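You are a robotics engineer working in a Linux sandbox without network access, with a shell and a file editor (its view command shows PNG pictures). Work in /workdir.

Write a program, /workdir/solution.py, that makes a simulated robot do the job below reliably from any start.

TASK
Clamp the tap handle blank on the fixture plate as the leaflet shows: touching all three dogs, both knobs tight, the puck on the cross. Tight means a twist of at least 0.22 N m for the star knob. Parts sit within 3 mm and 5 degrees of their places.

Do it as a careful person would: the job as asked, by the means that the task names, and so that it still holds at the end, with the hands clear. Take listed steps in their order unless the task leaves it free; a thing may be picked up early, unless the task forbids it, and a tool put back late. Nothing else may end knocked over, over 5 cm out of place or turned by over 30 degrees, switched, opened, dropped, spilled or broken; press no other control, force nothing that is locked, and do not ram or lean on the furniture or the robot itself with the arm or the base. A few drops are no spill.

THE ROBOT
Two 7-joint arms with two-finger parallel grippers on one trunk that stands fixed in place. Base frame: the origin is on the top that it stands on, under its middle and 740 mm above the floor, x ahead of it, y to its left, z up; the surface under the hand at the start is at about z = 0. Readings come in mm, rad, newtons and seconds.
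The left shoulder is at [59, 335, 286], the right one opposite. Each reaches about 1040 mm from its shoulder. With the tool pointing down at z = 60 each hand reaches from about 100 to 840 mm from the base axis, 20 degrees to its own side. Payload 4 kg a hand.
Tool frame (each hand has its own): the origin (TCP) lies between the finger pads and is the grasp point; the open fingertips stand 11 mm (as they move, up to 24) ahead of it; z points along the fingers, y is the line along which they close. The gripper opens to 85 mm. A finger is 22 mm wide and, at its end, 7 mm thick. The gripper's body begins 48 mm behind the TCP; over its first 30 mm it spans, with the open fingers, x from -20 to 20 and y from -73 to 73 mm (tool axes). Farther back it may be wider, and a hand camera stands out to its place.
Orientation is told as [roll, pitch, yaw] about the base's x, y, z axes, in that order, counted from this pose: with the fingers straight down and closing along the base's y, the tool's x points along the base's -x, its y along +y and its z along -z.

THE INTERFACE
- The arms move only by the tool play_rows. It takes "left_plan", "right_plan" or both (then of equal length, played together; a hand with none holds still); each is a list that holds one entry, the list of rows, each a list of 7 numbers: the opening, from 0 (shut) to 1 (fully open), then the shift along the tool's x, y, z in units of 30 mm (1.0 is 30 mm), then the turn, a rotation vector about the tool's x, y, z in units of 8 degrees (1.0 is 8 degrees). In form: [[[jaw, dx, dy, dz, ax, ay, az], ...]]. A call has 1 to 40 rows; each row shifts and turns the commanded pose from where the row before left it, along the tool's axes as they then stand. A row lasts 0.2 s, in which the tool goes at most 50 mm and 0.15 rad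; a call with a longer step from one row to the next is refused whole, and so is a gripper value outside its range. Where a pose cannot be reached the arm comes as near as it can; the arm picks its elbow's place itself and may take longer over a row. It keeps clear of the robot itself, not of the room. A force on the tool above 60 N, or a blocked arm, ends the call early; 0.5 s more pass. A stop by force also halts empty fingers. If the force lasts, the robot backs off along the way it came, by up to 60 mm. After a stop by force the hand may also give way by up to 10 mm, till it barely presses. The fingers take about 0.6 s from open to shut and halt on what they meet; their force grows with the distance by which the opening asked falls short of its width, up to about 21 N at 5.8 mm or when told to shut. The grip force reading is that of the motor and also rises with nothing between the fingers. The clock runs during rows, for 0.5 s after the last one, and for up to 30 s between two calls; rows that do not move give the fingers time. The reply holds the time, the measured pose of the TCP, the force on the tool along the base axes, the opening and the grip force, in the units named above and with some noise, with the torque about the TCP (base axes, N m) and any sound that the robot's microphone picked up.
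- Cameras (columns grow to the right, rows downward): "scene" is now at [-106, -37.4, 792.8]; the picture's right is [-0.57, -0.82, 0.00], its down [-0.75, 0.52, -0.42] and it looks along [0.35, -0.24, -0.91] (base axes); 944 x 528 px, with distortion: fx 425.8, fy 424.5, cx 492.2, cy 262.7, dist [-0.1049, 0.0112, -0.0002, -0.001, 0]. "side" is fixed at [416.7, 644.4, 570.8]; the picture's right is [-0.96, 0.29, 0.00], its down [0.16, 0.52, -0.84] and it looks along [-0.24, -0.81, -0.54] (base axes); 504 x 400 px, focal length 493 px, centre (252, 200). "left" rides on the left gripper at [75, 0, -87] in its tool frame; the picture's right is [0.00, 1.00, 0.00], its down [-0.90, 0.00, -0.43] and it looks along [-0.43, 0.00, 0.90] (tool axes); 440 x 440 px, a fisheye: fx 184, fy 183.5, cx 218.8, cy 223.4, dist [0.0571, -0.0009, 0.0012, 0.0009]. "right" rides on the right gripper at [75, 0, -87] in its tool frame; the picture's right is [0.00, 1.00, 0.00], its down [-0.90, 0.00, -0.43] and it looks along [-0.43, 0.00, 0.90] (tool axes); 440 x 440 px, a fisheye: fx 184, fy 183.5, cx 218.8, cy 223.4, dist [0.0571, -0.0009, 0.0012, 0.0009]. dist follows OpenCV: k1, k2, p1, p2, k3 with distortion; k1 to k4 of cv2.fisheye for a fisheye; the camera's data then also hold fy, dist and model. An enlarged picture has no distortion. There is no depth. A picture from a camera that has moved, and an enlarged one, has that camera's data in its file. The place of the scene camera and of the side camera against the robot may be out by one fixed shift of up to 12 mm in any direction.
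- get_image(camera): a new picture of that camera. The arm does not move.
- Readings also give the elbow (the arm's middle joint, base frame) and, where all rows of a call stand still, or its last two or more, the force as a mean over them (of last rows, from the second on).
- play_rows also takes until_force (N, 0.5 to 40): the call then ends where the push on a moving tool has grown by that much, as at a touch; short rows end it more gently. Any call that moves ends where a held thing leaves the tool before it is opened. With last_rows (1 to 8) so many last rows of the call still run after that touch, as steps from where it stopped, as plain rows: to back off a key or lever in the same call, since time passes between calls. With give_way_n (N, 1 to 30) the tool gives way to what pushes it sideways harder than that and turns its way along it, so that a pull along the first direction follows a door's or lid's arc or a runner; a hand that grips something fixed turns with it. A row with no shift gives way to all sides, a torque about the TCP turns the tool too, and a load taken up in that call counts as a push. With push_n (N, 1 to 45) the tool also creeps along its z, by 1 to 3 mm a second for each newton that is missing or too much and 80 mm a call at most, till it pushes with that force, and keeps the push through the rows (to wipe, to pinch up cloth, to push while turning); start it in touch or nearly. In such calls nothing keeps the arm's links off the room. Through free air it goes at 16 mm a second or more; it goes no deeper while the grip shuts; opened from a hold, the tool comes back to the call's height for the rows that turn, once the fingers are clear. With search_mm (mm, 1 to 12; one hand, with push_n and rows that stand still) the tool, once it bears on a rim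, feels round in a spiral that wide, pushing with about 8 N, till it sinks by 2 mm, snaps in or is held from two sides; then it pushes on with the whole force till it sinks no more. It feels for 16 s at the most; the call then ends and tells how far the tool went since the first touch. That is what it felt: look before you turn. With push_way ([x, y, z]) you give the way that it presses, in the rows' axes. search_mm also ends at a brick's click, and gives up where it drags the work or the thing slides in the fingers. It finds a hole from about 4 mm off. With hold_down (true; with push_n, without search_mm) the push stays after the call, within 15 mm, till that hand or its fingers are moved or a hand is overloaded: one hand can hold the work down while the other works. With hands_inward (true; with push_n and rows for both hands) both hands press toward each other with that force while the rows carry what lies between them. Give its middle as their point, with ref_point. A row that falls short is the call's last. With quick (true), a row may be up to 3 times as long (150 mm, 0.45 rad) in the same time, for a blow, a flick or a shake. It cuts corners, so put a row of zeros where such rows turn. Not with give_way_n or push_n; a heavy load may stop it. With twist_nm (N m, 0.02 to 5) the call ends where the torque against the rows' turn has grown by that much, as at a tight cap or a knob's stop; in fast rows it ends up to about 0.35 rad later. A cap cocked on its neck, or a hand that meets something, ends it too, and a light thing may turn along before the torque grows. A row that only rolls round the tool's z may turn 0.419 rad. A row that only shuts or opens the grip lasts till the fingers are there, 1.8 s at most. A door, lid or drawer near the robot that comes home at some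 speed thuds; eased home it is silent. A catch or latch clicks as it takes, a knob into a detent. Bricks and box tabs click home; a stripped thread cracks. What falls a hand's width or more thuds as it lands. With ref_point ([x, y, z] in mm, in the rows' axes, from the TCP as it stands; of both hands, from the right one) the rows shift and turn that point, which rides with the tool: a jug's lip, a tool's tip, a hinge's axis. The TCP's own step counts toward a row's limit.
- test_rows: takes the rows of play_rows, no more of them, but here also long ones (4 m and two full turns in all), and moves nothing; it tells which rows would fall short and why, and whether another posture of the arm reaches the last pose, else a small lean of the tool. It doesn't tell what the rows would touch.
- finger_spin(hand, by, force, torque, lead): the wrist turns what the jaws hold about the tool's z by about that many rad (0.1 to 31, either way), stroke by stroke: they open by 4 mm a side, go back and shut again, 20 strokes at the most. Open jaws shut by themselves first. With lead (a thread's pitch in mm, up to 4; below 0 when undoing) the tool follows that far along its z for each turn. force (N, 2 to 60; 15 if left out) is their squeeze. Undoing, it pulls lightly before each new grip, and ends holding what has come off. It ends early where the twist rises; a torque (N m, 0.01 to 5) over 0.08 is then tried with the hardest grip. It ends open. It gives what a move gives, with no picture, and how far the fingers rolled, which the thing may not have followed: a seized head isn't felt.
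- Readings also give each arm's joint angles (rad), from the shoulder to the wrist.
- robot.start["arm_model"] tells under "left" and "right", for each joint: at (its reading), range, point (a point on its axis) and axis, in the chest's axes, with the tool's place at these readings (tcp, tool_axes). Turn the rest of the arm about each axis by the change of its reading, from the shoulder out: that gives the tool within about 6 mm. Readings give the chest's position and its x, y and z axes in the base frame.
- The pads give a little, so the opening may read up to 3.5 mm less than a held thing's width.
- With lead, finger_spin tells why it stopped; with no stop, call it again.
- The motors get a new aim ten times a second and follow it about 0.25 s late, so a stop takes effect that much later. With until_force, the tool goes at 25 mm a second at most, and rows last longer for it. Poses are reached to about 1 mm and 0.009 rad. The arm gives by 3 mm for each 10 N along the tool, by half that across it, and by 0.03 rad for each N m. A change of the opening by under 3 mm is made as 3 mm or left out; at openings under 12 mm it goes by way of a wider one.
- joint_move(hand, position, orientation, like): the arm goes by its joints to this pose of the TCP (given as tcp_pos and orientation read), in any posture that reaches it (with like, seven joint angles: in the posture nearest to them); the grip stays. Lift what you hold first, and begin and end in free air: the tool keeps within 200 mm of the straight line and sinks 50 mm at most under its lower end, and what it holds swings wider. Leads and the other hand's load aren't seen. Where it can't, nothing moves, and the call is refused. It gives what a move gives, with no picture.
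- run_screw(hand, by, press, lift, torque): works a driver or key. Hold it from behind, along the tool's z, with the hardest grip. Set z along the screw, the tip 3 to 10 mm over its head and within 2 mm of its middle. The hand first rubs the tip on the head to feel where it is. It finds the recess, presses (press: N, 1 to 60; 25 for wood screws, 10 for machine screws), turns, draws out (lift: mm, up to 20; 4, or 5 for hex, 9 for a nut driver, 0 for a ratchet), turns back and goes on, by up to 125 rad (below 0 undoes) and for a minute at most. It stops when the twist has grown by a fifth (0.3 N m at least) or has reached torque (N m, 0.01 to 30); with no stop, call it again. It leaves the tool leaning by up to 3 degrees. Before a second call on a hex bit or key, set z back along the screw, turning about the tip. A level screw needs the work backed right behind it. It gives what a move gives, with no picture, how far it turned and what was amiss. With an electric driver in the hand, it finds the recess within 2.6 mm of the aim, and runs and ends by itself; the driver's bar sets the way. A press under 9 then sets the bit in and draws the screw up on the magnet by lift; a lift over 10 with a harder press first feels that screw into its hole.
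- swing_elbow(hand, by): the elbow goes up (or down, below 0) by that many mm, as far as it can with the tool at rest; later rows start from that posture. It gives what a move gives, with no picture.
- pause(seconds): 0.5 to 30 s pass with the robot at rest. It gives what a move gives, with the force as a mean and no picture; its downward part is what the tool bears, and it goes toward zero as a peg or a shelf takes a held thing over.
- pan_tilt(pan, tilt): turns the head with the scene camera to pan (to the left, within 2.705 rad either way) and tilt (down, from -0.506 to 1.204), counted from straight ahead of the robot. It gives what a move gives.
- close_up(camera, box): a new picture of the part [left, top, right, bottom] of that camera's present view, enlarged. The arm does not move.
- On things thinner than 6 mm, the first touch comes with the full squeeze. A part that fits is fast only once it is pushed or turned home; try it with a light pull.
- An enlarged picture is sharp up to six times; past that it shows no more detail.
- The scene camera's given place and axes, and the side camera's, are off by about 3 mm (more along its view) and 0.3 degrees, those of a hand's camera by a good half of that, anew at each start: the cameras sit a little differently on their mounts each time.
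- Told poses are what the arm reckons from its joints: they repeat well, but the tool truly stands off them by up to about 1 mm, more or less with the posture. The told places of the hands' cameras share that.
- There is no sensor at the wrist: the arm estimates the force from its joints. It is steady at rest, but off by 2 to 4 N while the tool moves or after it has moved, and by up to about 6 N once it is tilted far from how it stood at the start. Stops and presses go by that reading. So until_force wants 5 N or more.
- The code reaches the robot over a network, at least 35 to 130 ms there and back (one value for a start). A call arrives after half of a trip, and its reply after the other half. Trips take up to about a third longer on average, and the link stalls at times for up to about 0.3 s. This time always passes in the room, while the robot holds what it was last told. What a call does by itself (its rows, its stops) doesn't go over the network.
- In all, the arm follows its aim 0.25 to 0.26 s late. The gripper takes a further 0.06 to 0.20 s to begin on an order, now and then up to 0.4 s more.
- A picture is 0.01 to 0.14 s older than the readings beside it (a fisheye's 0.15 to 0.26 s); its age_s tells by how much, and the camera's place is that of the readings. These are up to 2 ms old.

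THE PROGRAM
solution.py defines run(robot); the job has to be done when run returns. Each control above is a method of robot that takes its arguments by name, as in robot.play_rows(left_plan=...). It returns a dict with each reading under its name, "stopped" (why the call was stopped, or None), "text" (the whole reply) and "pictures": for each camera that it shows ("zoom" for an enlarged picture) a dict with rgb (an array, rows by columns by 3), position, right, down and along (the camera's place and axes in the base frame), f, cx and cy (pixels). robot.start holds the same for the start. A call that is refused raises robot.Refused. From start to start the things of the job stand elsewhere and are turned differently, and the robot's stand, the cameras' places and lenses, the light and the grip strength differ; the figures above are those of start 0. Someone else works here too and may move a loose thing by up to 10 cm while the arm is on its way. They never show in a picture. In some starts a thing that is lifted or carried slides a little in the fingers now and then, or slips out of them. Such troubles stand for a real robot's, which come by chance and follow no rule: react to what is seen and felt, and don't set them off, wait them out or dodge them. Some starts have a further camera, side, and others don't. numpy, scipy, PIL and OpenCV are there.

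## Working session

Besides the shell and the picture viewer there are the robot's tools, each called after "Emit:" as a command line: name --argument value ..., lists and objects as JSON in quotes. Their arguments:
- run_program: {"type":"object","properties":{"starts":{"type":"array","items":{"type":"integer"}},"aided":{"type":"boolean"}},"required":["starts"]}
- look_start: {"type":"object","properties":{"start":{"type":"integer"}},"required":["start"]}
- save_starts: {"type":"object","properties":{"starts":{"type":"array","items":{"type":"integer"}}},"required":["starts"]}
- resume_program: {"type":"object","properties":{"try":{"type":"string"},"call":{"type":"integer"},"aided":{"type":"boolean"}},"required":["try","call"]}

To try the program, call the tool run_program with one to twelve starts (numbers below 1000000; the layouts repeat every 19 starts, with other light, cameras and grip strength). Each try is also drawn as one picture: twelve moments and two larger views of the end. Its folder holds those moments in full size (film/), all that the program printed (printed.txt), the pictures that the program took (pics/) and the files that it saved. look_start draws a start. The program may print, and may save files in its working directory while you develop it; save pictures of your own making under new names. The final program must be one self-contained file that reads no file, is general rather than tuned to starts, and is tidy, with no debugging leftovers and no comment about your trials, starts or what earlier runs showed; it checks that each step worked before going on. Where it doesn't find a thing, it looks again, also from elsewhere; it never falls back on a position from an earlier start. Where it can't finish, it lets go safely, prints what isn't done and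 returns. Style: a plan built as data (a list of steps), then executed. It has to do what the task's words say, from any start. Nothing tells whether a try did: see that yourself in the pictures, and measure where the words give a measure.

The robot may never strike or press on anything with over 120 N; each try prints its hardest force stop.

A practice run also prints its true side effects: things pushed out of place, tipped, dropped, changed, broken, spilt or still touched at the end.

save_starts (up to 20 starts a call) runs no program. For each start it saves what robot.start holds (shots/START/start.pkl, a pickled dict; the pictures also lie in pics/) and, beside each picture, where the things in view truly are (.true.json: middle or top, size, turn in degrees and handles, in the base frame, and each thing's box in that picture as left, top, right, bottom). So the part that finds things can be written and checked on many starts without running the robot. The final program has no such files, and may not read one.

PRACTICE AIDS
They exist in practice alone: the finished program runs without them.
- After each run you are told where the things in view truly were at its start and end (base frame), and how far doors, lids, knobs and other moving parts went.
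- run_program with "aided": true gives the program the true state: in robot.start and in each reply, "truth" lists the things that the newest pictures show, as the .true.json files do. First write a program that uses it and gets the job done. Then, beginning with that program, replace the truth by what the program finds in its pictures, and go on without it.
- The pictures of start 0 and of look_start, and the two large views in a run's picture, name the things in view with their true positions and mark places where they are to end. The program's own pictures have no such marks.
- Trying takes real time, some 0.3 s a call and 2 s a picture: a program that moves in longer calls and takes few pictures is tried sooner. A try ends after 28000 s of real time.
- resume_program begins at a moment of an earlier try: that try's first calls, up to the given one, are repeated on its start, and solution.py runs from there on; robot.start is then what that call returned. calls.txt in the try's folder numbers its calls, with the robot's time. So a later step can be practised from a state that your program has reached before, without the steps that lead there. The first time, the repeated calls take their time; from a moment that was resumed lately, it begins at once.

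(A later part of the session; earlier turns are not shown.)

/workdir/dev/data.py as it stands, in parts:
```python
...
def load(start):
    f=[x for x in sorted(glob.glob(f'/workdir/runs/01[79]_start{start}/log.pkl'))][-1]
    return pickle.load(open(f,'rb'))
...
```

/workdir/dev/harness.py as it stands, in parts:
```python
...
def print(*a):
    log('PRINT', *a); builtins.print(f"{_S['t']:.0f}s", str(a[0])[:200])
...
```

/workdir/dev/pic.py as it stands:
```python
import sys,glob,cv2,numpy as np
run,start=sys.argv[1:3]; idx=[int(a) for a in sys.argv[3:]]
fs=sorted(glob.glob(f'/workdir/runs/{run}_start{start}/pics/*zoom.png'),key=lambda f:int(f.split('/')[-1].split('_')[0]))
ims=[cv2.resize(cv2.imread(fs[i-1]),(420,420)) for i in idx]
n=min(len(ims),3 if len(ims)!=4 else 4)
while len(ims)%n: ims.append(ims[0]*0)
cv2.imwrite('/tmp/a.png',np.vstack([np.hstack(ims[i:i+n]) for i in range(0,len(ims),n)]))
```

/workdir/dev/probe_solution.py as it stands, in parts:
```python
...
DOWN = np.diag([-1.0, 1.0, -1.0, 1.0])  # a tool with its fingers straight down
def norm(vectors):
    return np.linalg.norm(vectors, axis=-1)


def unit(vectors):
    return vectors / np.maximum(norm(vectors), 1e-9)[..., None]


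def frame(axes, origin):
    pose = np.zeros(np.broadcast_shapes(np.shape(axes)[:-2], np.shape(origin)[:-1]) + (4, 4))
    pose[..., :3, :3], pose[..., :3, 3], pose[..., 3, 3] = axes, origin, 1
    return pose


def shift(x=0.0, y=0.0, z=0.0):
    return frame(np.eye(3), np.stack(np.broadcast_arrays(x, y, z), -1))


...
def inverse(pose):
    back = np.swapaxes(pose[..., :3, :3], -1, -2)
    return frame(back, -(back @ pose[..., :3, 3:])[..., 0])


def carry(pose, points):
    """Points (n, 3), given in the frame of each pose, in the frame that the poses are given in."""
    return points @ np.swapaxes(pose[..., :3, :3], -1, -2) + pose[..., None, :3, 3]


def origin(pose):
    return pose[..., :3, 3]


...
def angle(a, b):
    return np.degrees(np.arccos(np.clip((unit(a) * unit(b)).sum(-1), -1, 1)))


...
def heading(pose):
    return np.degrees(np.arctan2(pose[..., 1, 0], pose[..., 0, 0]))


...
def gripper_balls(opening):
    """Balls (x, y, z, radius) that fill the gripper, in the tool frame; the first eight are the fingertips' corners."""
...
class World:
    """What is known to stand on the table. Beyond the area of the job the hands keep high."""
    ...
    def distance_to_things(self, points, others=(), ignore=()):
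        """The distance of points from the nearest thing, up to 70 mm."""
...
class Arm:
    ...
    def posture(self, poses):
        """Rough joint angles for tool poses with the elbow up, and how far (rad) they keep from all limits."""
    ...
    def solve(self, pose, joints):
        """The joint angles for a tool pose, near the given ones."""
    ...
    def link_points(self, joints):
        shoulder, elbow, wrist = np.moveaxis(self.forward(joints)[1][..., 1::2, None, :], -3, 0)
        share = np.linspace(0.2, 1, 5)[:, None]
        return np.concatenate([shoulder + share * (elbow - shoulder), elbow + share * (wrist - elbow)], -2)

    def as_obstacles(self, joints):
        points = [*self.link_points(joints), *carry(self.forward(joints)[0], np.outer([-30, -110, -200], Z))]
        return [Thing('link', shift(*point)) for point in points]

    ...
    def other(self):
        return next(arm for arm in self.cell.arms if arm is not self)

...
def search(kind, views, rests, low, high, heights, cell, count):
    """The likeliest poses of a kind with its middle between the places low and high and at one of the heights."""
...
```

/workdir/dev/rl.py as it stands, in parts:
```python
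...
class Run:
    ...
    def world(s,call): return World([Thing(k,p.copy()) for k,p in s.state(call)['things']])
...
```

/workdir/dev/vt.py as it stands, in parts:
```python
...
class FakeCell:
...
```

```bash
cd /workdir/dev; cat > tg3.py <<'E'
from tq import *
from scipy.optimize import least_squares
D=pickle.load(open('guard.pkl','rb'))
P=np.array([d[1] for d in D]); op=np.array([d[2] for d in D])
keep=norm(origin(P)[:,:2]-[60,330])<180; P=P[keep]; op=op[keep]
def dist(pts,c,top):
    q=pts-[c[0],c[1],0]; return np.sqrt(q[...,0]**2+q[...,1]**2+np.maximum(q[...,2]-top,0)**2)
def parts(p):
    cx,cy,h,za,Ra,z1,z2,Rb,xc,zc,Rc,zf,Rf,top=p
    s=np.linspace(0,1,9)
    A=np.c_[0*s,(2*s-1)*h,za+0*s]; B=np.c_[0*s,0*s,z1+s*(z2-z1)]; C=np.array([[xc,0,zc]]); F=np.array([[0,0,zf]])
    return np.array([dist(carry(P,X_),(cx,cy),top).min(1)-R for X_,R in((A,Ra),(B,Rb),(C,Rc),(F,Rf))])
best=None
rng=np.random.default_rng(0)
for k in range(30):
    p0=np.array([60,332,45,-40,85,-100,-250,110,70,-100,85,0,55,300.])+rng.normal(0,8,14)*(k>0)
    r=least_squares(lambda p:parts(p).min(0),p0,loss='soft_l1',f_scale=1.0)
    if best is None or r.cost<best.cost: best=r
print(best.x.round(1),best.cost); R=parts(best.x); print(np.bincount(R.argmin(0)),np.percentile(R.min(0),[0,2,10,50,90,98,100]))
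for i in np.argsort(-np.abs(R.min(0)))[:10]:
    p=P[i]; u=unit((origin(p)-[60,330,0])*[1,1,0]); print(R[:,i].round(),origin(p).round(),round(angle(p[:3,2],-Z)),(-u@p[:3,:3]).round(2),op[i])
E
python tg3.py
```

```text
[  67.8  329.9   47.5  -22.6   75.1  -85.2 -259.5  104.   104.8 -132.8   57.3   -4.4   43.4  264.8] 445.2790995779866
[144  16   5] [-13.21  -9.66  -5.55  -0.     5.94   7.71  14.86]
[ 15.  15. 148.  75.] [110. 219.  45.] 0 [-0.63  0.77  0.  ] 30.0
[-13.   2. 156.   6.] [111. 347.  30.] 45 [-0.74 -0.    0.67] 20.0
[-13.  -3.  48.  12.] [ 73. 277. 120.] 45 [ 0.87 -0.12  0.48] 30.0
[-12.  -1. 152.  14.] [117. 303.  70.] 45 [-0.93 -0.05  0.37] 30.0
[-10.  -5. 151.  19.] [ 84. 272.  45.] 30 [-0.9  -0.17  0.4 ] 47.0
[ -9.   5. 147.  35.] [144. 318. 120.] 30 [-0.81 -0.49  0.31] 30.0
[ -9.   7. 161.  11.] [111. 303. 120.] 45 [-0.69  0.17  0.7 ] 20.0
[  9.  41. 185.  45.] [100. 251.  30.] 45 [-0.4   0.61  0.68] 30.0
[ 8. 29. 43. 35.] [115. 270. 120.] 45 [ 0.58 -0.53  0.62] 20.0
[  8.  41. 185.  45.] [ 95. 249.  70.] 45 [-0.41  0.59  0.7 ] 30.0
```

```bash
cd /workdir/dev; cat > tg3.py <<'E'
from tq import *
from scipy.optimize import least_squares
D=pickle.load(open('guard.pkl','rb'))
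P=np.array([d[1] for d in D]); op=np.array([d[2] for d in D])
keep=norm(origin(P)[:,:2]-[60,330])<180; P=P[keep]; op=op[keep]
def dist(pts,c,top):
    q=pts-[c[0],c[1],0]; return np.sqrt(q[...,0]**2+q[...,1]**2+np.maximum(q[...,2]-top,0)**2)
def parts(p):
    cx,cy,h1,z1,R1,h2,z2,R2,zb1,zb2,Rb,xc,zc,Rc,top,xb=p
    s=np.linspace(0,1,9)
    A=np.c_[0*s,(2*s-1)*h1,z1+0*s]; A2=np.c_[0*s,(2*s-1)*h2,z2+0*s]; B=np.c_[0*s+xb,0*s,zb1+s*(zb2-zb1)]; C=np.array([[xc,0,zc]])
    return np.array([dist(carry(P,X_),(cx,cy),top).min(1)-R for X_,R in((A,R1),(A2,R2),(B,Rb),(C,Rc))])
res=[]
rng=np.random.default_rng(0)
for k in range(60):
    p0=np.array([60,332,55,0,60,60,-60,70,-120,-250,110,70,-100,85,300.,0])+rng.normal(0,8,16)*(k>0)
    r=least_squares(lambda p:parts(p).min(0),p0,loss='soft_l1',f_scale=1.0,max_nfev=150); res.append(r)
res.sort(key=lambda r:r.cost)
for r in res[:4]: print(r.x.round(1),r.cost)
best=res[0]
R=parts(best.x); print(np.bincount(R.argmin(0)),np.percentile(R.min(0),[0,2,10,50,90,98,100]))
for i in np.argsort(-np.abs(R.min(0)))[:10]:
    p=P[i]; u=unit((origin(p)-[60,330,0])*[1,1,0]); print(R[:,i].round(),origin(p).round(),round(angle(p[:3,2],-Z)),(-u@p[:3,:3]).round(2),op[i])
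E
python tg3.py
```

```text
[  63.8  332.3   43.4    3.7   67.1   58.5  -39.5   73.5  -86.8 -714.6   96.7   87.1 -110.3   69.4  228.3  -12.5] 241.10351750961496
[  63.8  332.3   43.4    3.7   67.1   58.5  -39.5   73.5  -86.8 -115.7   96.7   87.1 -110.3   69.4  228.3  -12.5] 241.1035175871967
[  64.   332.3   43.4    4.6   66.4   58.   -38.7   73.6  -86.3 -107.2   96.6  102.4 -135.    62.2  301.7  -12.3] 241.86850809126477
[  64.   332.3   43.4    4.6   66.4   58.   -38.7   73.6  -86.3 -221.1   96.6  102.4 -135.    62.2  295.7  -12.3] 241.86850809139327
[90 56 14  5] [-19.79 -11.84  -3.62   0.09   1.84   3.17  14.22]
[-20.   3.   4. 119.] [111. 347.  30.] 45 [-0.74 -0.    0.67] 20.0
[ 27.  14.  18. 122.] [110. 219.  45.] 0 [-0.63  0.77  0.  ] 30.0
[-14.   9.  11. 125.] [111. 303. 120.] 45 [-0.69  0.17  0.7 ] 20.0
[-12.  -2.  18.  24.] [ 73. 277. 120.] 45 [ 0.87 -0.12  0.48] 30.0
[-12.  12.  13. 128.] [122. 337. 120.] 45 [-0.7   0.18  0.69] 20.0
[-11.  13.  16. 131.] [ 91. 270.  30.] 45 [-0.69 -0.45  0.57] 30.0
[-10.   8.  12. 126.] [123. 323.  30.] 45 [-0.81 -0.05  0.59] 30.0
[ -8.   7.   6. 123.] [ 72. 272. 120.] 45 [-0.86  0.01  0.51] 20.0
[ -8.  -0.   4. 118.] [117. 303.  70.] 45 [-0.93 -0.05  0.37] 30.0
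[ -7.   8.  -1. 123.] [ 74. 270.  45.] 30 [-0.85 -0.17  0.49] 47.0
```

```bash
cd /workdir/dev; cat > tg4.py <<'E'
from tq import *
import re
out,start=pickle.load(open('../runs/033_start2/probe.pkl','rb'))
c=FakeCell(start); arms={a.side:a for a in c.arms}
rows=[]
balls=gripper_balls(85.)
for side,mast,a,b,op,t,oj in out:
    m=re.search(r'row 3 \(row 3: (.*?); short by ([\d.]+) mm and ([\d.]+)',t)
    if not m or 'fall short: row 3' not in t or 'meet' not in m[1]: continue
    d=unit(origin(a-b)); p=shift(*(d*float(m[2])))@b; arm=arms[side]
    pts=carry(p,balls[:,:3]); j=arm.solve(p,arm.posture(p)[0])
    def cl(things,pts,r):
        D=World(things).distance_to_things(pts)-r; return D.min(),D.argmin()
    col=cl(c.trunk,pts,balls[:,3]); oth=cl(arm.other.as_obstacles(oj),pts,balls[:,3])
    lk=cl([x for x in c.trunk if x is not arm.column]+arm.other.as_obstacles(oj),arm.link_points(j),50)
    rows.append((side,mast,m[1][-12:],round(col[0]),balls[col[1]].round().astype(int).tolist(),round(pts[col[1],2]),round(oth[0]),round(lk[0]),op,origin(p).round().astype(int).tolist(),round(angle(p[:3,2],-Z))))
for key in sorted({r[:3] for r in rows}):
    R=sorted([r for r in rows if r[:3]==key],key=lambda r:-min(r[3],r[6])); print(key,len(R),np.percentile([min(r[3],r[6]) for r in R],[0,10,50,90,100]))
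    for r in R[:5]+R[-2:]: print('   ',*r[3:])
E
python tg4.py
```

```text
('left', False, "robot's body") 58 [-33.   -4.3   1.    5.    6. ]
    6 [-11, 50, 10, 0] 40 24 20 30.0 [172, 338, 30] 45
    6 [-11, -50, 10, 0] 116 24 20 30.0 [159, 326, 120] 30
    6 [4, 50, -3, 6] 69 24 20 47.0 [169, 348, 45] 45
    5 [-11, -50, 10, 0] 57 24 20 47.0 [152, 340, 30] 45
    5 [11, 50, 10, 0] 61 24 20 47.0 [168, 353, 45] 30
    -17 [83, 0, -100, 24] 244 24 20 20.0 [80, 236, 120] 30
    -33 [0, 0, -310, 46] 289 24 -38 47.0 [142, 151, 70] 45
('left', True, "robot's body") 70 [-36.  -30.  -17.   -4.9   1. ]
    1 [4, -50, -3, 6] 146 24 20 30.0 [60, 13, 120] 30
    0 [4, 50, -3, 6] 139 24 20 30.0 [60, -15, 120] 30
    -1 [11, -42, 10, 0] 43 24 20 47.0 [71, -37, 30] 30
    -2 [11, -50, 10, 0] 42 24 20 47.0 [85, -53, 30] 30
    -3 [-4, 50, -3, 6] 48 24 3 30.0 [60, -71, 45] 0
    -35 [-8, 46, 7, 4] 87 24 20 47.0 [78, -25, 70] 30
    -36 [-4, -50, -12, 6] 82 24 0 20.0 [58, -42, 70] 0
('right', False, 'he other arm') 38 [-26.   -4.    1.    4.3   8. ]
    8 [-38, 0, -98, 20] 218 16 12 47.0 [108, 228, 120] 0
    6 [-38, 0, -98, 20] 218 13 9 20.0 [103, 229, 120] 0
    6 [57, -28, -155, 27] 286 21 20 20.0 [101, 225, 120] 15
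    5 [-38, 0, -98, 20] 128 15 7 47.0 [123, 236, 30] 0
    4 [-38, 0, -98, 20] 218 14 10 47.0 [139, 246, 120] 0
    -10 [57, -28, -155, 27] 225 16 12 20.0 [147, 252, 70] 0
    -26 [0, 0, -310, 46] 339 24 -40 47.0 [99, 255, 120] 45
('right', False, "robot's body") 110 [-36.   -3.1   2.    8.   15. ]
    15 [0, 50, -88, 18] 133 24 17 30.0 [110, 219, 45] 0
    10 [0, -56, -43, 14] 113 17 13 47.0 [182, 298, 70] 0
    10 [0, -56, -43, 14] 88 24 20 30.0 [192, 311, 45] 0
    10 [-11, -50, 10, 0] 48 24 20 30.0 [174, 309, 45] 15
    10 [0, -56, -43, 14] 73 21 17 20.0 [180, 291, 30] 0
    -35 [0, 0, -118, 40] 113 24 -66 20.0 [120, 111, 30] 45
    -36 [0, 0, -310, 46] 313 24 -40 20.0 [116, 87, 45] 30
('right', True, "robot's body") 58 [-35.  -28.3 -15.   -2.    0. ]
    0 [-4, 50, -3, 6] 141 24 20 47.0 [54, 37, 120] 30
    0 [4, -50, -3, 6] 146 24 20 30.0 [57, 23, 120] 30
    -1 [11, 42, 10, 0] 29 24 20 30.0 [55, 53, 30] 15
    -1 [0, 56, -43, 14] 176 24 16 30.0 [42, 52, 120] 15
    -1 [-4, -50, -3, 6] 48 24 13 20.0 [72, 71, 45] 0
    -34 [-4, 50, -21, 6] 88 24 20 30.0 [53, 24, 45] 30
    -35 [0, -46, 7, 4] 87 24 20 30.0 [79, 11, 70] 45
```

```bash
cd /workdir; ls runs/032_start100 dev; cat runs/032_start100/printed.txt | cut -c1-220 | head -50; cat dev/adhoc.py; cat runs/031_start100/printed.txt | cut -c1-220 | head -40
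```

```text
dev:
__pycache__
adhoc.py
base.py
build.sh
c1.py
calib.pkl
data.py
deploy.sh
e1.py
e10.py
e2.py
e3.py
e4.py
e5.py
e6.py
e7.py
e8.py
e9.py
ed.py
guard.pkl
harness.py
kin0.py
lg.sh
mkworlds.py
mont.py
o0.txt
o1.txt
ov.py
pic.py
probe_solution.py
rl.py
small.pkl
sol.py
t1.py
t10.py
t11.py
t12.py
t13.py
t14.py
t2.py
t3.py
t4.py
t5.py
t6.py
t7.py
t8.py
t9.py
td.py
tf.py
tg.py
tg2.py
tg3.py
tg4.py
tk.py
tp.py
tq.py
tr.py
truth.py
trv.py
vt.py
worlds0.pkl
worlds1.pkl

runs/032_start100:
calls.txt
film
film.png
printed.txt
solution.py
0 [1.2 0.3] [251,-60,86]y-91t0 stop [  0.7   0.5 100.2] [250,-60,81]y-90t0 | pull True 0.0 [250,-60,80]y170t0 bar[[1,0,0,0],[-1,0,0,0]] pulls 0 37.6
1 [-0.4  0.6] [249,-60,86]y-91t0 stop [  0.1   0.5 100.3] [250,-60,81]y-91t0 | pull True 0.0 [250,-60,80]y170t0 blank[[0,1,0,0]] bar[[-1,0,0,0],[0,0,0,0]] strip[[0,1,0,0]] pulls 0 37.6
2 [ 0.1 -1.5] [250,-62,87]y-91t1 stop [  0.2   0.2 100.3] [250,-60,81]y-90t0 | pull True 0.0 [250,-60,80]y170t0 blank[[0,-9,0,0]] bar[[0,0,0,-1],[0,0,0,-1]] strip[[0,-1,0,0]] pulls 4 37.2
3 [-0.9 -0.2] [249,-60,86]y-90t0 stop [ -1.5  -0.6 100.6] [248,-61,81]y-90t0 | pull True 0.0 [248,-61,80]y170t0 blank[[1,0,0,0]] strip[[1,0,0,0]] pulls 0 37.2
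4 [1.6 1.8] [251,-59,87]y-90t1 stop [  1.7   1.9 101.2] [251,-58,82]y-90t1 | pull False 5.0 [252,-59,87]y170t0 | search 11 [-1.2 -0.3 99.9]  or is held from two sides; the commanded pose is now the measured one [248,-61,
5 [-2.9  1. ] [247,-59,86]y-90t1 stop [-2.4  0.1 99.9] [248,-60,81]y-90t0 | pull True 0.0 [248,-60,80]y170t0 blank[[-1,0,0,0]] plate[[0,1,0,1]] bar[[0,1,0,0],[-1,1,0,0]] strip[[-1,0,0,1]] pulls 0 37.6
6 [-3.6  0.5] [246,-59,86]y-90t1 stop [-2.6 -0.4 99.7] [247,-60,81]y-91t0 | pull True 0.0 [247,-60,80]y170t0 blank[[-7,2,0,3]] plate[[-1,0,0,0]] bar[[-1,1,0,0],[-2,2,0,1]] strip[[-3,1,0,0]] pulls 0 37.6
7 [2.  2.7] [251,-57,87]y-90t1 stop [  1.8   2.8 100.4] [250,-57,81]y-90t1 | pull False 5.1 [251,-57,87]y170t1 | search 17 [-0.9 -0.1 98.6]  [248,-60,81]y-91t0 | pull True 0.0 [248,-60,80]y169t0 blank[[1,0,0,0]] plate[[1
8 [-0.5 -4.6] [249,-64,88]y-91t0 stop [-0.5 -4.4 98.9] [249,-64,82]y-91t0 | pull False 5.0 [250,-64,87]y169t1 | search 17 [-3.9 -1.  97.1]  [246,-60,81]y-91t0 | pull True 0.0 [246,-60,80]y170t0 blank[[-1,0,0,1]] plate[[-
9 [3.  2.5] [252,-57,90]y-91t1 nostop [ 2.8  2.9 97.5] [252,-56,82]y-91t1 | pull False 4.5 [252,-57,86]y169t1 | search 6 [ 7.4  3.8 89.5]  or is held from two sides; the commanded pose is now the measured one [257,-55,74
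10 [-3.5  2.8] [246,-56,90]y-91t0 nostop [-3.4  2.4 97.7] [246,-57,82]y-91t0 | pull False 4.8 [246,-57,86]y169t2 | search 9 [-2.9 -0.9 96.6]  or is held from two sides; the commanded pose is now the measured one [246,-60
11 [-5.  -0.9] [245,-60,89]y-91t1 stop [-4.3 -1.  97. ] [246,-60,81]y-91t0 | pull True 0.0 [246,-60,80]y169t0 blank[[0,0,0,1]] plate[[-1,0,0,0]] pulls 0 37.2
['stopped', 'text', 'every row is in reach', 'truth', 'pictures'] None every row is in reach
['stopped', 'text', 'truth', 'pictures'] None right hand would fall short: row 2, 3 (row 2: the arm would meet the other arm; short by 89.0 mm and 0.0 rad; no clear posture reaches the last pose from here)
import numpy as np
from scipy.spatial.transform import Rotation
np.set_printoptions(precision=1, suppress=True, linewidth=200)
class A:
    def __init__(s, robot, side, jaw):
        s.r, s.side, s.jaw, s.reply = robot, side, jaw, robot.start
    @property
    def R(s): return Rotation.from_euler('xyz', s.reply[s.side+'_orientation']).as_matrix() @ np.diag([-1.,1,-1])
    @property
    def p(s): return np.array(s.reply[s.side+'_tcp_pos'])
    def row(s, m=(0,0,0), d=(0,0,0)): return [s.jaw/85, *[float(a)/30 for a in m], *[float(a)/8 for a in d]]
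    def play(s, rows, tag='', **k):
        s.reply = s.r.play_rows(**{s.side+'_plan':[rows]}, **k); s.show(tag); return s.reply['stopped']
    def move(s, v, step=20, tag='', **k):
        v=np.array(v,float); n=int(np.linalg.norm(v)//step)+1
        return s.play([s.row(v@s.R/n)]*n+[s.row()], tag, **k)
    def roll(s, deg, lead=0, step=23.9, tag='', **k):
        n=int(abs(deg)//step)+1
        return s.play([s.row((0,0,lead*deg/360/n),(0,0,deg/n))]*n, tag, **k)
    def truth(s, *names):
        return ' '.join(f"{x['name'].split()[-1]}{[int(c) for c in x['centre']]}y{x['yaw']:.0f}t{x['tilt']:.0f}" for x in s.reply.get('truth',[]) if any(n in x['name'] for n in names))
    names=('blank','plate')
    def show(s, tag):
        r=s.reply
        print(f"{r['time_s']:.1f} {tag}", s.p, np.degrees(r[s.side+'_orientation']), 'F', np.array(r[s.side+'_wrist_force']), (r['stopped'] or '')[-60:], s.truth(*s.names).replace(', ',' '))
0 slow [-0.4  0.5] [250,-60,86]y-91t0 stop [  0.1   0.4 100.3] [250,-60,81]y-91t0 bar[[0,0,0,0],[-1,0,0,0]] pulls 1 37.6
1 fast [-0.3  0. ] [250,-60,86]y-91t0 stop [  0.2   0.6 100.1] [250,-60,81]y-91t0 pulls 2 37.2
2 slow [ 0.2 -0.6] [250,-61,87]y-90t1 stop [ -0.7  -0.5 101.5] [249,-61,82]y-90t0 blank[[-1,-1,0,0]] plate[[-1,-1,0,0]] bar[[0,-1,0,0],[-1,-2,0,0]] strip[[-1,-1,0,0]] pulls 0 37.6
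3 fast [ 0.1 -0.1] [250,-60,86]y-90t1 stop [ -0.3  -0.3 100.3] [249,-61,81]y-90t0 pulls 2 37.2
4 slow [-1.6 -1.3] [248,-62,86]y-90t0 stop [ -1.1  -0.4 100.2] [249,-61,81]y-90t0 pulls 1 37.2
5 fast [ 0.2 -0.8] [250,-61,87]y-90t0 stop [ -0.7  -0.5 100.3] [249,-61,81]y-90t0 pulls 1 37.2
6 slow [0.4 1.3] [250,-59,87]y-90t0 stop [ -0.2   0.1 100.1] [249,-60,81]y-90t0 plate[[1,1,0,0]] bar[[0,0,0,0],[1,1,0,0]] strip[[1,0,0,0]] pulls 2 37.2
7 fast [1.  0.3] [250,-60,87]y-90t0 stop [  0.3   1.1 100. ] [250,-60,81]y-90t0 pulls 1 37.2
8 slow [0.5 1.6] [250,-59,87]y-90t0 stop [ 0.4  1.2 99.6] [250,-60,81]y-90t0 pulls 1 37.2
9 fast [-1.1 -1.5] [248,-62,86]y-90t0 stop [ -1.3  -2.1 100.7] [248,-63,82]y-90t0 pulls 0 37.2
10 slow [-1.2 -1.1] [248,-62,87]y-90t0 nostop [ -1.2  -1.1 100.6] [248,-62,81]y-90t0 pulls 0 37.2
11 fast [0.5 1.1] [250,-60,86]y-90t0 stop [  0.5   0.8 100. ] [250,-60,81]y-90t0 blank[[0,1,0,0]] pulls 1 37.2
12 slow [-1.7  1.2] [248,-59,87]y-90t0 stop [-1.3  1.  99.7] [248,-59,81]y-90t0 blank[[-2,0,0,0]] plate[[-1,1,0,0]] bar[[0,0,0,0],[-2,0,0,1]] strip[[-1,0,0,0]] pulls 2 37.2
13 fast [-1.2 -2.2] [248,-62,87]y-90t0 stop [ -1.4  -2.3 100.4] [248,-63,82]y-90t0 pulls 0 37.2
14 slow [-2.2  1.4] [248,-59,87]y-90t0 stop [-2.1  0.6 99.8] [248,-60,81]y-90t0 plate[[-1,0,0,0]] strip[[0,0,0,1]] pulls 2 37.2
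15 fast [-1.3 -1.8] [248,-62,87]y-90t0 stop [ -1.6  -1.9 100.6] [248,-62,82]y-90t0 pulls 0 37.2
16 slow [ 2.5 -0.5] [252,-61,87]y-90t0 stop [  2.7  -0.3 100.4] [252,-61,82]y-90t0 pulls 0 37.2
17 fast [-1.3 -2.7] [249,-63,87]y-90t0 stop [ -1.3  -3.3 100.3] [248,-64,82]y-90t0 pulls 0 37.2
18 slow [-2.5  1.8] [247,-59,87]y-90t0 stop [-2.3  0.9 99.6] [247,-60,81]y-90t0 plate[[0,0,0,1]] bar[[-1,0,0,0],[-1,0,0,0]] pulls 2 37.6
19 fast [1.1 1.9] [251,-58,87]y-90t0 stop [  1.3   2.4 100.5] [251,-58,82]y-90t0 pulls 0 37.6
```

```bash
cd /workdir; sed -n '/^def run/,$p' runs/032_start100/solution.py; sed -n '/^def run/,$p' runs/031_start100/solution.py | head -40; cat dev/rl.py; cat dev/ed.py
```

```text
def run(robot):
    a=A(robot,'right',0); a.show=lambda t:None
    rng=np.random.default_rng(3)
    def T(*n): return ' '.join(x for x in a.truth(*n).replace(', ',',').replace('knob','').split() if '373' not in x)
    def P(n): return np.array([[*x['centre'],x['yaw']] for x in a.reply['truth'] if n in x['name']])
    def test():
        a.roll(100,1.25); z=a.p[2]
        st=a.move((0,0,6),2,until_force=9); d=a.p[2]-z
        print(' | pull',bool(st),round(d,1),T('knob'),end='')
        if not st: a.move((0,0,-7),5,until_force=6)
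        a.roll(-100 ,1.25); return st
    c=np.array([249.6,-60.4])
    for i in range(12):
        ang=rng.uniform(0,6.28); r=(1,1.5,3,3.5,4,5)[i//2]; o=r*np.array([np.cos(ang),np.sin(ang)])
        to(a,[*(c+o),112]); to(a,[*(c+o),106]); p=a.p; k=T('knob')
        b={n:P(n) for n in('blank','plate','bar','strip')}
        st=a.move((0,0,-9),5,until_force=6)
        print(i,p[:2]-c,k,'stop' if st else 'nostop',a.p-[*c,0],T('knob'),end='')
        if not test():
            t=a.reply['time_s']; a.play([a.row()]*3,push_n=10,search_mm=4,push_way=[0,0,1])
            print(' | search',round(a.reply['time_s']-t),a.p-[*c,0],(a.reply['stopped'] or '')[-70:],T('knob'),end=''); test()
        print('',*[n+str((P(n)-v).astype(int).tolist()).replace(' ','') for n,v in b.items() if P(n).shape==v.shape and np.abs(P(n)-v).max()>0],end=' ')
        c=c+(P('plate')-b['plate'])[0,:2]
        n=0
        while a.move((0,0,9),5,until_force=8+2*n) and n<4: n+=1
        if n==4: a.roll(-40); a.move((0,0,9),5,until_force=15); a.roll(40)
        print('pulls',n,a.reply['right_width'])
        if a.reply['right_width']<30: return
    for m in ((0,0,100),(-100,400,0)):
        r=robot.test_rows(right_plan=[[a.row(np.array((0,0,50))@a.R),a.row(np.array(m)@a.R),a.row(np.array((-60,0,0))@a.R)]]); print([k for k in r if 'left' not in k and 'right' not in k],r['stopped'],r['text'][:700])
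def run(robot):
    a=A(robot,'right',0); a.show=lambda t:None
    rng=np.random.default_rng(2)
    def T(*n): return ' '.join(x for x in a.truth(*n).replace(', ',',').replace('knob','').split() if '373' not in x)
    def P(n): return np.array([[*x['centre'],x['yaw']] for x in a.reply['truth'] if n in x['name']])
    c=np.array([249.6,-60.4])
    for i in range(20):
        ang=rng.uniform(0,6.28); r=(0.4,1,1.5,2,2.7)[i//4]; o=r*np.array([np.cos(ang),np.sin(ang)])
        to(a,[*(c+o),112]); to(a,[*(c+o),106]); p=a.p; k=T('knob')
        b={n:P(n) for n in('blank','plate','bar','strip')}
        st=a.move((0,0,-8),(1,5)[i%2],until_force=6)
        print(i,('slow','fast')[i%2],p[:2]-c,k,'stop' if st else 'nostop',a.p-[*c,0],T('knob'),*[n+str((P(n)-v).astype(int).tolist()).replace(' ','') for n,v in b.items() if P(n).shape==v.shape and np.abs(P(n)-v).max()>0],end=' ')
        n=0
        while a.move((0,0,9),5,until_force=6+2*n) and n<6: n+=1
        print('pulls',n,a.reply['right_width'])
        if a.reply['right_width']<30: return
"""helpers to reload a run: log, states, views"""
import re,glob,json,pickle,cv2,numpy as np,types
from sol import *
np.set_printoptions(precision=1,suppress=True,linewidth=200)
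class Run:
    def __init__(s,run,start):
        s.dir=f'/workdir/runs/{run}_start{start}'
        s.log=open(s.dir+'/log.txt').read().split('\n')
        s.states=pickle.load(open(s.dir+'/states.pkl','rb'))
        s.files=sorted(glob.glob(s.dir+'/pics/*zoom.png'),key=lambda f:int(f.split('/')[-1].split('_')[0]))
        s.pics={}; arm={}
        for i,l in enumerate(s.log):
            m=re.match(r'\[\s*([\d.]+) c(\d+)\]\s+([LR]) \d+ jaw .*-> \[(.*?)\] \[(.*?)\] F.* w ([\d.]+)',l)
            if m:
                f=lambda t:np.array(t.split(),float)
                arm[{'L':'left','R':'right'}[m[3]]]=(frame(Rotation.from_euler('xyz',f(m[5]),degrees=True).as_matrix(),f(m[4]))@DOWN,float(m[6]))
            m=re.match(r"\[\s*([\d.]+) c(\d+)\]\s+pic (\d+) \{'camera': '(\w+)'",l)
            if m: s.pics[int(m[3])]=dict(t=float(m[1]),call=int(m[2]),cam=m[4],arm=arm.get(m[4]),line=i)
        s.start=next(iter(s.states.values()))['start']
    def state(s,call):
        ks=[k for k in s.states if k<=call and s.states[k]['things']]
        return s.states[max(ks)] if ks else s.states[min(k for k in s.states if s.states[k]['things'])]
    def world(s,call): return World([Thing(k,p.copy()) for k,p in s.state(call)['things']])
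    def view(s,n):
        p=s.pics[n]; f=s.files[n-1]; pic=json.load(open(f[:-4]+'.json')); pic['rgb']=cv2.imread(f)[...,::-1].copy()
        st=s.state(p['call']); logs=np.log(s.start['pictures'][p['cam']]['rgb'].reshape(-1,3)+8.0)
        cam=types.SimpleNamespace(correction=st['cams'][['left','right','scene'].index(p['cam'])][1],cast=np.median(logs-logs[:,1:2],0))
        v=View(cam,pic)
        if p['arm']: v.cover(carry_balls(p['arm'][0],gripper_balls(p['arm'][1])))
        return v
def draw(v,things,world=None,size=520):
    im=v.rgb[...,::-1].copy(); im[v.hidden>0]//=2; k=size/im.shape[1]; im=cv2.resize(im,None,fx=k,fy=k)
    for t in things:
        pts=outline(t.kind,t.pose,v.eye,2)[0]; pts=pts[in_sight(pts,t,v,world)]
        for p in (v.project(pts)+.5)*k: cv2.circle(im,tuple(map(int,p)),1,(0,255,0),-1)
    return im
def rectify(v,pose,z,half=(170,170),k=2):
    u,w=np.meshgrid(np.arange(-half[0],half[0],1/k),np.arange(half[1],-half[1],-1/k))
    px=v.project(carry(pose,np.c_[u.ravel(),w.ravel(),np.full(u.size,z)])).astype(np.float32).reshape(*u.shape,2)
    im=cv2.remap(v.rgb[...,::-1].copy(),px[...,0],px[...,1],cv2.INTER_LINEAR)
    for a in range(-150,151,50):
        cv2.line(im,(int((a+half[0])*k),0),(int((a+half[0])*k),12),(0,255,0)); cv2.line(im,(0,int((half[1]-a)*k)),(12,int((half[1]-a)*k)),(0,255,0))
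    return im
def sub(f,a,b,n=1):
    f='/workdir/src/'+[x for x in __import__('os').listdir('/workdir/src') if x.startswith(f)][0]
    s=open(f).read(); assert s.count(a)==n,(f,a,s.count(a)); open(f,'w').write(s.replace(a,b))
def between(f,a,b,new):
    f='/workdir/src/'+[x for x in __import__('os').listdir('/workdir/src') if x.startswith(f)][0]
    s=open(f).read(); assert s.count(a)==1,(f,a,s.count(a)); i=s.index(a); j=s.index(b,i+1) if b else len(s); open(f,'w').write(s[:i]+new+s[j:])
```

```bash
cd /workdir; sed -n '868,877p;905,924p;945,960p' runs/028_start113/log.txt | cut -c1-250
```

```text
[ 959.0 c595] STEP put the puck at (-2.4, 34.9) cpu 39
[ 959.0 c595]  PARK ['puck [278.6  74.3  15.4] T120.6 h71.8']
[ 959.0 c595]  PICK left puck [278.6  74.3  15.4] T120.6 h71.8 cost 13.1 width 30 lean 31 52 to [ 233.1 -121.5   27.2]
[ 964.9 c596]     L 7 jaw 39  -> [282.   19.7 112.9] [  0.  -30.4  93.1] F [-1.4  0.8  1.2] Tz 0.08 w 39.3 j [ 1.   0.8 -0.1  1.6  0.3  1.3  0.2]  
[ 964.9 c597]    pic 149 {'camera': 'left', 'box': [177, 166, 261, 250]}
[ 964.9 c597]  REVIEW puck moved [-0.7 -1.8  0. ] err [-0.1 -1.5  1.4] trueT121 yaw-12.0 [0.55, 0.19, 0.0, 0.0, 0.0, 0.29, 0.0, 0.0, 0.43, 0.0, 0.46, 0.0] lost []
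[ 968.3 c598]     L 14 jaw 39 {'until_force': 7.0} -> [279.3  49.6  57.7] [  0.  -30.5  92.6] F [-1.2  0.3  1.2] Tz -0.02 w 39.3 j [ 1.   0.8 -0.1  1.7  0.3  1.2  0.2]  
[ 970.2 c599]     L 7 jaw 39 {'until_force': 7.0} -> [279.1  58.5  42.8] [  0.  -30.5  92.6] F [-1.9  0.3  2.9] Tz 0.02 w 39.3 j [ 1.   0.8 -0.1  1.7  0.3  1.1  0.2] stopped in row 7 (left hand): the force on the tool changed by as much as was asked;
[ 971.3 c600]     L 3 jaw 39 {'until_force': 7.0} -> [279.   58.6  42.8] [  0.1 -30.4  92.6] F [-2.9  0.   2.7] Tz -0.05 w 39.3 j [ 1.   0.8 -0.1  1.7  0.3  1.1  0.2] stopped in row 3 (left hand): the force on the tool changed by as much as was asked
[ 971.3 c600] PRINT Trouble with "put the puck at (-2.4, 34.9)": the fingers met something on their way to the puck
[1009.8 c620]     R 3 jaw 0 {'until_force': 6} -> [ 248.2 -121.2   42.9] [   0.1  -52.1 -179.8] F [ 2.2 -2.   1.8] Tz -0.22 w 29.6 j [ 0.6  1.   0.2  1.7 -0.5  1.4 -0.1] stopped in row 3 (right hand): the force on the tool changed by as much as was a
[1009.8 c620]  LOWER left 0.2 plate moved [0. 0.] 0.0
[1010.9 c621]     R 1 jaw 39  -> [ 247.8 -120.2   42.9] [   0.2  -52.1 -179.7] F [ 1.8  0.5 -0.2] Tz -0.22 w 39.3 j [ 0.6  1.   0.2  1.7 -0.5  1.4 -0.1]  
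[1012.3 c622]     R 4 jaw 39  -> [ 342.5 -121.   115.7] [   0.1  -52.1 -179.8] F [ 0.3 -3.9  1.1] Tz -0.63 w 39.3 j [ 0.5  1.   0.2  1.4 -0.4  1.7 -0.1]  
[1012.3 c622]  INSPECT puck [ 227.6 -121.3   33.8] T37.9 h-179.6 {'expected': np.False_}
[1015.0 c623]     R 11 jaw 39  -> [ 223.4 -123.   147.8] [  -2.5  -14.9 -119.5] F [ 2.9 -2.1  0.5] Tz -0.18 w 39.3 j [ 0.9  0.3  0.   2.1 -0.   1.   0.2]  
[1015.0 c624]    pic 155 {'camera': 'right', 'box': [181, 138, 271, 227]}
[1017.7 c625]     R 10 jaw 39  -> [ 281.1 -121.   125.3] [ -0.2  -0.1 179.9] F [ 0.5 -3.3  0.2] Tz 0.03 w 39.3 j [ 1.   0.3  0.3  2.2 -0.1  0.6 -0.6]  
[1017.7 c626]    pic 156 {'camera': 'right', 'box': [179, 212, 260, 293]}
[1017.7 c626]   identify 0.6 puck [ 236.  -121.7   25.3] T0.0 h2.9
[1017.7 c626]   found puck [ 236.  -121.7   25.3] T0.0 h2.9 err [ 0.   0.3 -0.7] trueT0 yaw-47.0 [0.02]
[1017.7 c626] STEP put the puck at (-2.4, 34.9) cpu 48
[1017.7 c626]  PICK right puck [ 236.  -121.7   25.3] T0.0 h2.9 cost 3.3 width 30 lean 15 15 to [306.7 -96.3  50. ]
[1020.0 c627]     R 5 jaw 39  -> [ 249.5 -116.9  112. ] [   0.2  -15.  -162. ] F [ 3.  -2.5  0.8] Tz -0.16 w 39.3 j [ 0.8  0.4  0.2  2.1 -0.2  0.9 -0.2]  
[1020.0 c628]    pic 157 {'camera': 'right', 'box': [172, 161, 266, 255]}
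[1020.0 c628]  REVIEW puck moved [-0.2  0.   0. ] err [-0.2  0.3 -0.7] trueT0 yaw-47.0 [0.0, 0.0, 0.0, 0.0, 0.12, 0.0, 0.05, 0.0, 0.02, 0.0, 0.0, 0.71] lost []
[1022.7 c629]     R 10 jaw 39 {'until_force': 7.0} -> [ 238.6 -121.9   69.8] [   0.2  -15.  -163. ] F [-1.5 -2.4  0.4] Tz 0.05 w 39.3 j [ 0.8  0.5  0.1  2.2 -0.3  0.7 -0.2]  
[1024.1 c630]     R 7 jaw 39 {'until_force': 7.0} -> [ 236.6 -122.    60. ] [   0.4  -15.  -163.6] F [ 2.1 -2.3  0.4] Tz -0.07 w 39.3 j [ 0.8  0.5  0.1  2.2 -0.3  0.7 -0.2] stopped in row 4 (right hand): the force on the tool changed by as much as wa
[1025.2 c631]     R 5 jaw 39 {'until_force': 7.0} -> [ 236.9 -121.5   59.7] [   0.4  -15.  -163.5] F [-0.7 -3.8  3.6] Tz -0.03 w 39.3 j [ 0.8  0.5  0.1  2.2 -0.3  0.7 -0.2] stopped in row 2 (right hand): the force on the tool changed by as much as wa
[1025.2 c631] PRINT Trouble with "put the puck at (-2.4, 34.9)": the fingers met something on their way to the puck
[1040.2 c646]    pic 162 {'camera': 'right', 'box': [118, 112, 319, 316]}
[1040.2 c646]  PLATE [0.61, 0.61] elev 49 moved [0.6 0.5] err [ 0.4 -0.4 -0. ] trueT0 yaw-90.0
[1041.5 c647]     R 2 jaw 0  -> [307.7 -93.7 117.5] [  -0.1  -14.6 -120.3] F [ 1.4 -2.3  0.8] Tz -0.15 w 28.7 j [0.8 0.5 0.  1.9 0.1 1.  0.2]  
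[1043.6 c648]     R 8 jaw 0 {'until_force': 7.0} -> [308.  -93.8  84.1] [   0.1  -15.1 -119.8] F [-0.6 -2.8  1.2] Tz 0.03 w 28.7 j [0.8 0.6 0.  1.9 0.1 0.9 0.2]  
[1044.6 c649]     R 2 jaw 0  -> [308.7 -93.9  83.1] [  -0.3  -15.3 -120.2] F [ 1.  -2.3  0.1] Tz -0.08 w 28.7 j [0.8 0.6 0.  1.9 0.1 0.9 0.2]  
[1045.6 c650]     R 3 jaw 0 {'until_force': 6} -> [308.8 -94.2  81.3] [  -0.1  -15.2 -120. ] F [ 0.7 -1.6  1.2] Tz 0.01 w 28.7 j [0.8 0.6 0.  1.9 0.1 0.9 0.2] stopped in row 2 (right hand): the force on the tool changed by as much as was asked; the c
[1046.6 c651]     R 3 jaw 0 {'until_force': 6} -> [308.9 -94.   81.3] [  -0.1  -15.2 -120. ] F [ 0.3 -0.8  2.6] Tz 0.05 w 28.7 j [0.8 0.6 0.  1.9 0.1 0.9 0.2] stopped in row 2 (right hand): the force on the tool changed by as much as was asked; the c
[1046.6 c651]  LOWER left 2.3 plate moved [0.6 0.5] -0.22
[1046.6 c651]  SEAT True puck err [ 0.6 -0.2  2.4] trueT0 yaw-37.0
[1047.5 c652]     R 1 jaw 39  -> [308.9 -94.   81.3] [  -0.1  -15.2 -120. ] F [ 0.3 -1.   2. ] Tz 0.06 w 38.8 j [0.8 0.6 0.  1.9 0.1 0.9 0.2]  
[1048.7 c653]     R 3 jaw 39  -> [317.  -79.3 144.2] [   0.   -14.8 -120. ] F [-0.6 -2.4  0.1] Tz -0.22 w 38.8 j [0.8 0.5 0.  1.8 0.1 1.1 0.2]  
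[1048.7 c653]  INSPECT puck [307.6 -96.2  60.4] T0.0 h-120.1 {'expected': np.True_}
[1049.9 c654]     R 3 jaw 39  -> [ 297.4 -114.7  151.5] [   0.2   -0.2 -119.9] F [-2.7 -1.4  1. ] Tz -0.08 w 38.8 j [ 0.7  0.3 -0.   2.1  0.   0.7  0.3]  
[1049.9 c655]    pic 163 {'camera': 'right', 'box': [171, 149, 265, 244]}
[1051.7 c656]     R 6 jaw 39  -> [ 321.1 -178.6  150.7] [  -0.1   -0.1 -150.3] F [ 0.  -0.8  1.3] Tz -0.02 w 38.8 j [ 0.6  0.2  0.1  2.2 -0.   0.7  0. ]  
[1051.7 c657]    pic 164 {'camera': 'right', 'box': [105, 145, 196, 240]}
```

```bash
cd /workdir/dev; cat > t15.py <<'E'
from rl import *
r=Run('028',113)
for call,pos,ori,goal in((626,[236.9,-121.5,59.7],[0.4,-15,-163.5],None),(595,[279.,58.6,42.8],[0.1,-30.4,92.6],None)):
    W=r.world(call); T=frame(Rotation.from_euler('xyz',ori,degrees=True).as_matrix(),pos)@DOWN
    b=gripper_balls(39.3)
    for dz in(0,5,10,15):
        P=carry(T@shift(z=dz),b[:,:3]); o=[]
        for t in W.things:
            d=World([t]).distance_to_things(P)-b[:,3]
            if d.min()<12: o.append((t.kind,origin(t.pose).round().tolist(),round(heading(t.pose)),round(d.min(),1),b[d.argmin()].round().tolist(),(inverse(t.pose)@[*P[d.argmin()],1])[:3].round().tolist()))
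        print(dz,o)
E
python t15.py; python pic.py 028 113 149 157; grep -n "knob" ../runs/028_start113/printed.txt | head
```

```text
0 [('knob', [252.0, -189.0, 62.0], -3, np.float64(7.9), [0.0, 34.0, -31.0, 14.0], [0.0, 37.0, 27.0]), ('puck', [236.0, -122.0, 17.0], 3, np.float64(7.9), [11.0, -20.0, 22.0, 0.0], [1.0, 20.0, 18.0])]
5 [('knob', [252.0, -189.0, 62.0], -3, np.float64(7.0), [0.0, 34.0, -31.0, 14.0], [-1.0, 37.0, 22.0]), ('puck', [236.0, -122.0, 17.0], 3, np.float64(5.0), [11.0, -20.0, 22.0, 0.0], [-0.0, 20.0, 13.0])]
10 [('plate', [272.0, -99.0, 0.0], -90, np.float64(7.5), [11.0, -27.0, 22.0, 0.0], [-3.0, -40.0, 25.0]), ('knob', [252.0, -189.0, 62.0], -3, np.float64(6.4), [0.0, 34.0, -31.0, 14.0], [-2.0, 36.0, 18.0]), ('puck', [236.0, -122.0, 17.0], 3, np.float64(4.4), [8.0, -23.0, 19.0, 4.0], [-5.0, 22.0, 13.0])]
15 [('plate', [272.0, -99.0, 0.0], -90, np.float64(2.7), [11.0, -27.0, 22.0, 0.0], [-3.0, -41.0, 21.0]), ('knob', [252.0, -189.0, 62.0], -3, np.float64(5.8), [0.0, 34.0, -31.0, 14.0], [-3.0, 36.0, 13.0]), ('puck', [236.0, -122.0, 17.0], 3, np.float64(4.4), [8.0, -23.0, 19.0, 4.0], [-6.0, 22.0, 8.0])]
0 [('plate', [272.0, -99.0, 0.0], -90, np.float64(0.0), [11.0, -20.0, 22.0, 0.0], [-160.0, 27.0, 18.0]), ('puck', [278.0, 81.0, 20.0], 72, np.float64(7.2), [-11.0, -20.0, 22.0, 0.0], [-5.0, 21.0, -3.0]), ('dog', [296.0, 36.0, 18.0], -90, np.float64(4.9), [8.0, -23.0, -7.0, 4.0], [-14.0, 6.0, 27.0]), ('blank', [306.0, -97.0, 26.0], -90, np.float64(11.5), [0.0, -34.0, -31.0, 14.0], [-142.0, 7.0, 43.0]), ('knob', [252.0, -8.0, 61.0], -8, np.float64(2.5), [0.0, 20.0, -68.0, 21.0], [4.0, 32.0, 40.0])]
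5 [('plate', [272.0, -99.0, 0.0], -90, np.float64(-1.4), [8.0, 23.0, 19.0, 4.0], [-162.0, -16.0, 19.0]), ('puck', [278.0, 81.0, 20.0], 72, np.float64(5.6), [0.0, -23.0, 19.0, 4.0], [-3.0, 24.0, 8.0]), ('dog', [296.0, 36.0, 18.0], -90, np.float64(5.4), [8.0, -23.0, -14.0, 4.0], [-13.0, 6.0, 28.0]), ('blank', [306.0, -97.0, 26.0], -90, np.float64(8.7), [83.0, 0.0, -100.0, 24.0], [-36.0, -22.0, 57.0]), ('knob', [252.0, -8.0, 61.0], -8, np.float64(1.7), [0.0, 20.0, -68.0, 21.0], [3.0, 35.0, 36.0])]
10 [('plate', [272.0, -99.0, 0.0], -90, np.float64(-1.5), [8.0, 23.0, 13.0, 4.0], [-162.0, -16.0, 19.0]), ('puck', [278.0, 81.0, 20.0], 72, np.float64(4.4), [0.0, -23.0, 19.0, 4.0], [2.0, 23.0, 8.0]), ('dog', [296.0, 36.0, 18.0], -90, np.float64(5.1), [8.0, -23.0, -14.0, 4.0], [-15.0, 6.0, 24.0]), ('blank', [306.0, -97.0, 26.0], -90, np.float64(4.4), [83.0, 0.0, -100.0, 24.0], [-39.0, -22.0, 52.0]), ('knob', [252.0, -8.0, 61.0], -8, np.float64(1.9), [0.0, 20.0, -68.0, 21.0], [3.0, 37.0, 32.0])]
15 [('plate', [272.0, -99.0, 0.0], -90, np.float64(-1.6), [4.0, 27.0, 9.0, 6.0], [-165.0, -19.0, 20.0]), ('puck', [278.0, 81.0, 20.0], 72, np.float64(4.4), [0.0, -23.0, 19.0, 4.0], [7.0, 22.0, 8.0]), ('dog', [296.0, 36.0, 18.0], -90, np.float64(7.1), [8.0, -23.0, -14.0, 4.0], [-18.0, 6.0, 20.0]), ('blank', [306.0, -97.0, 26.0], -90, np.float64(0.1), [83.0, 0.0, -100.0, 24.0], [-41.0, -22.0, 48.0]), ('knob', [252.0, -8.0, 61.0], -8, np.float64(2.7), [0.0, 37.0, -69.0, 17.0], [-15.0, 36.0, 28.0])]
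```

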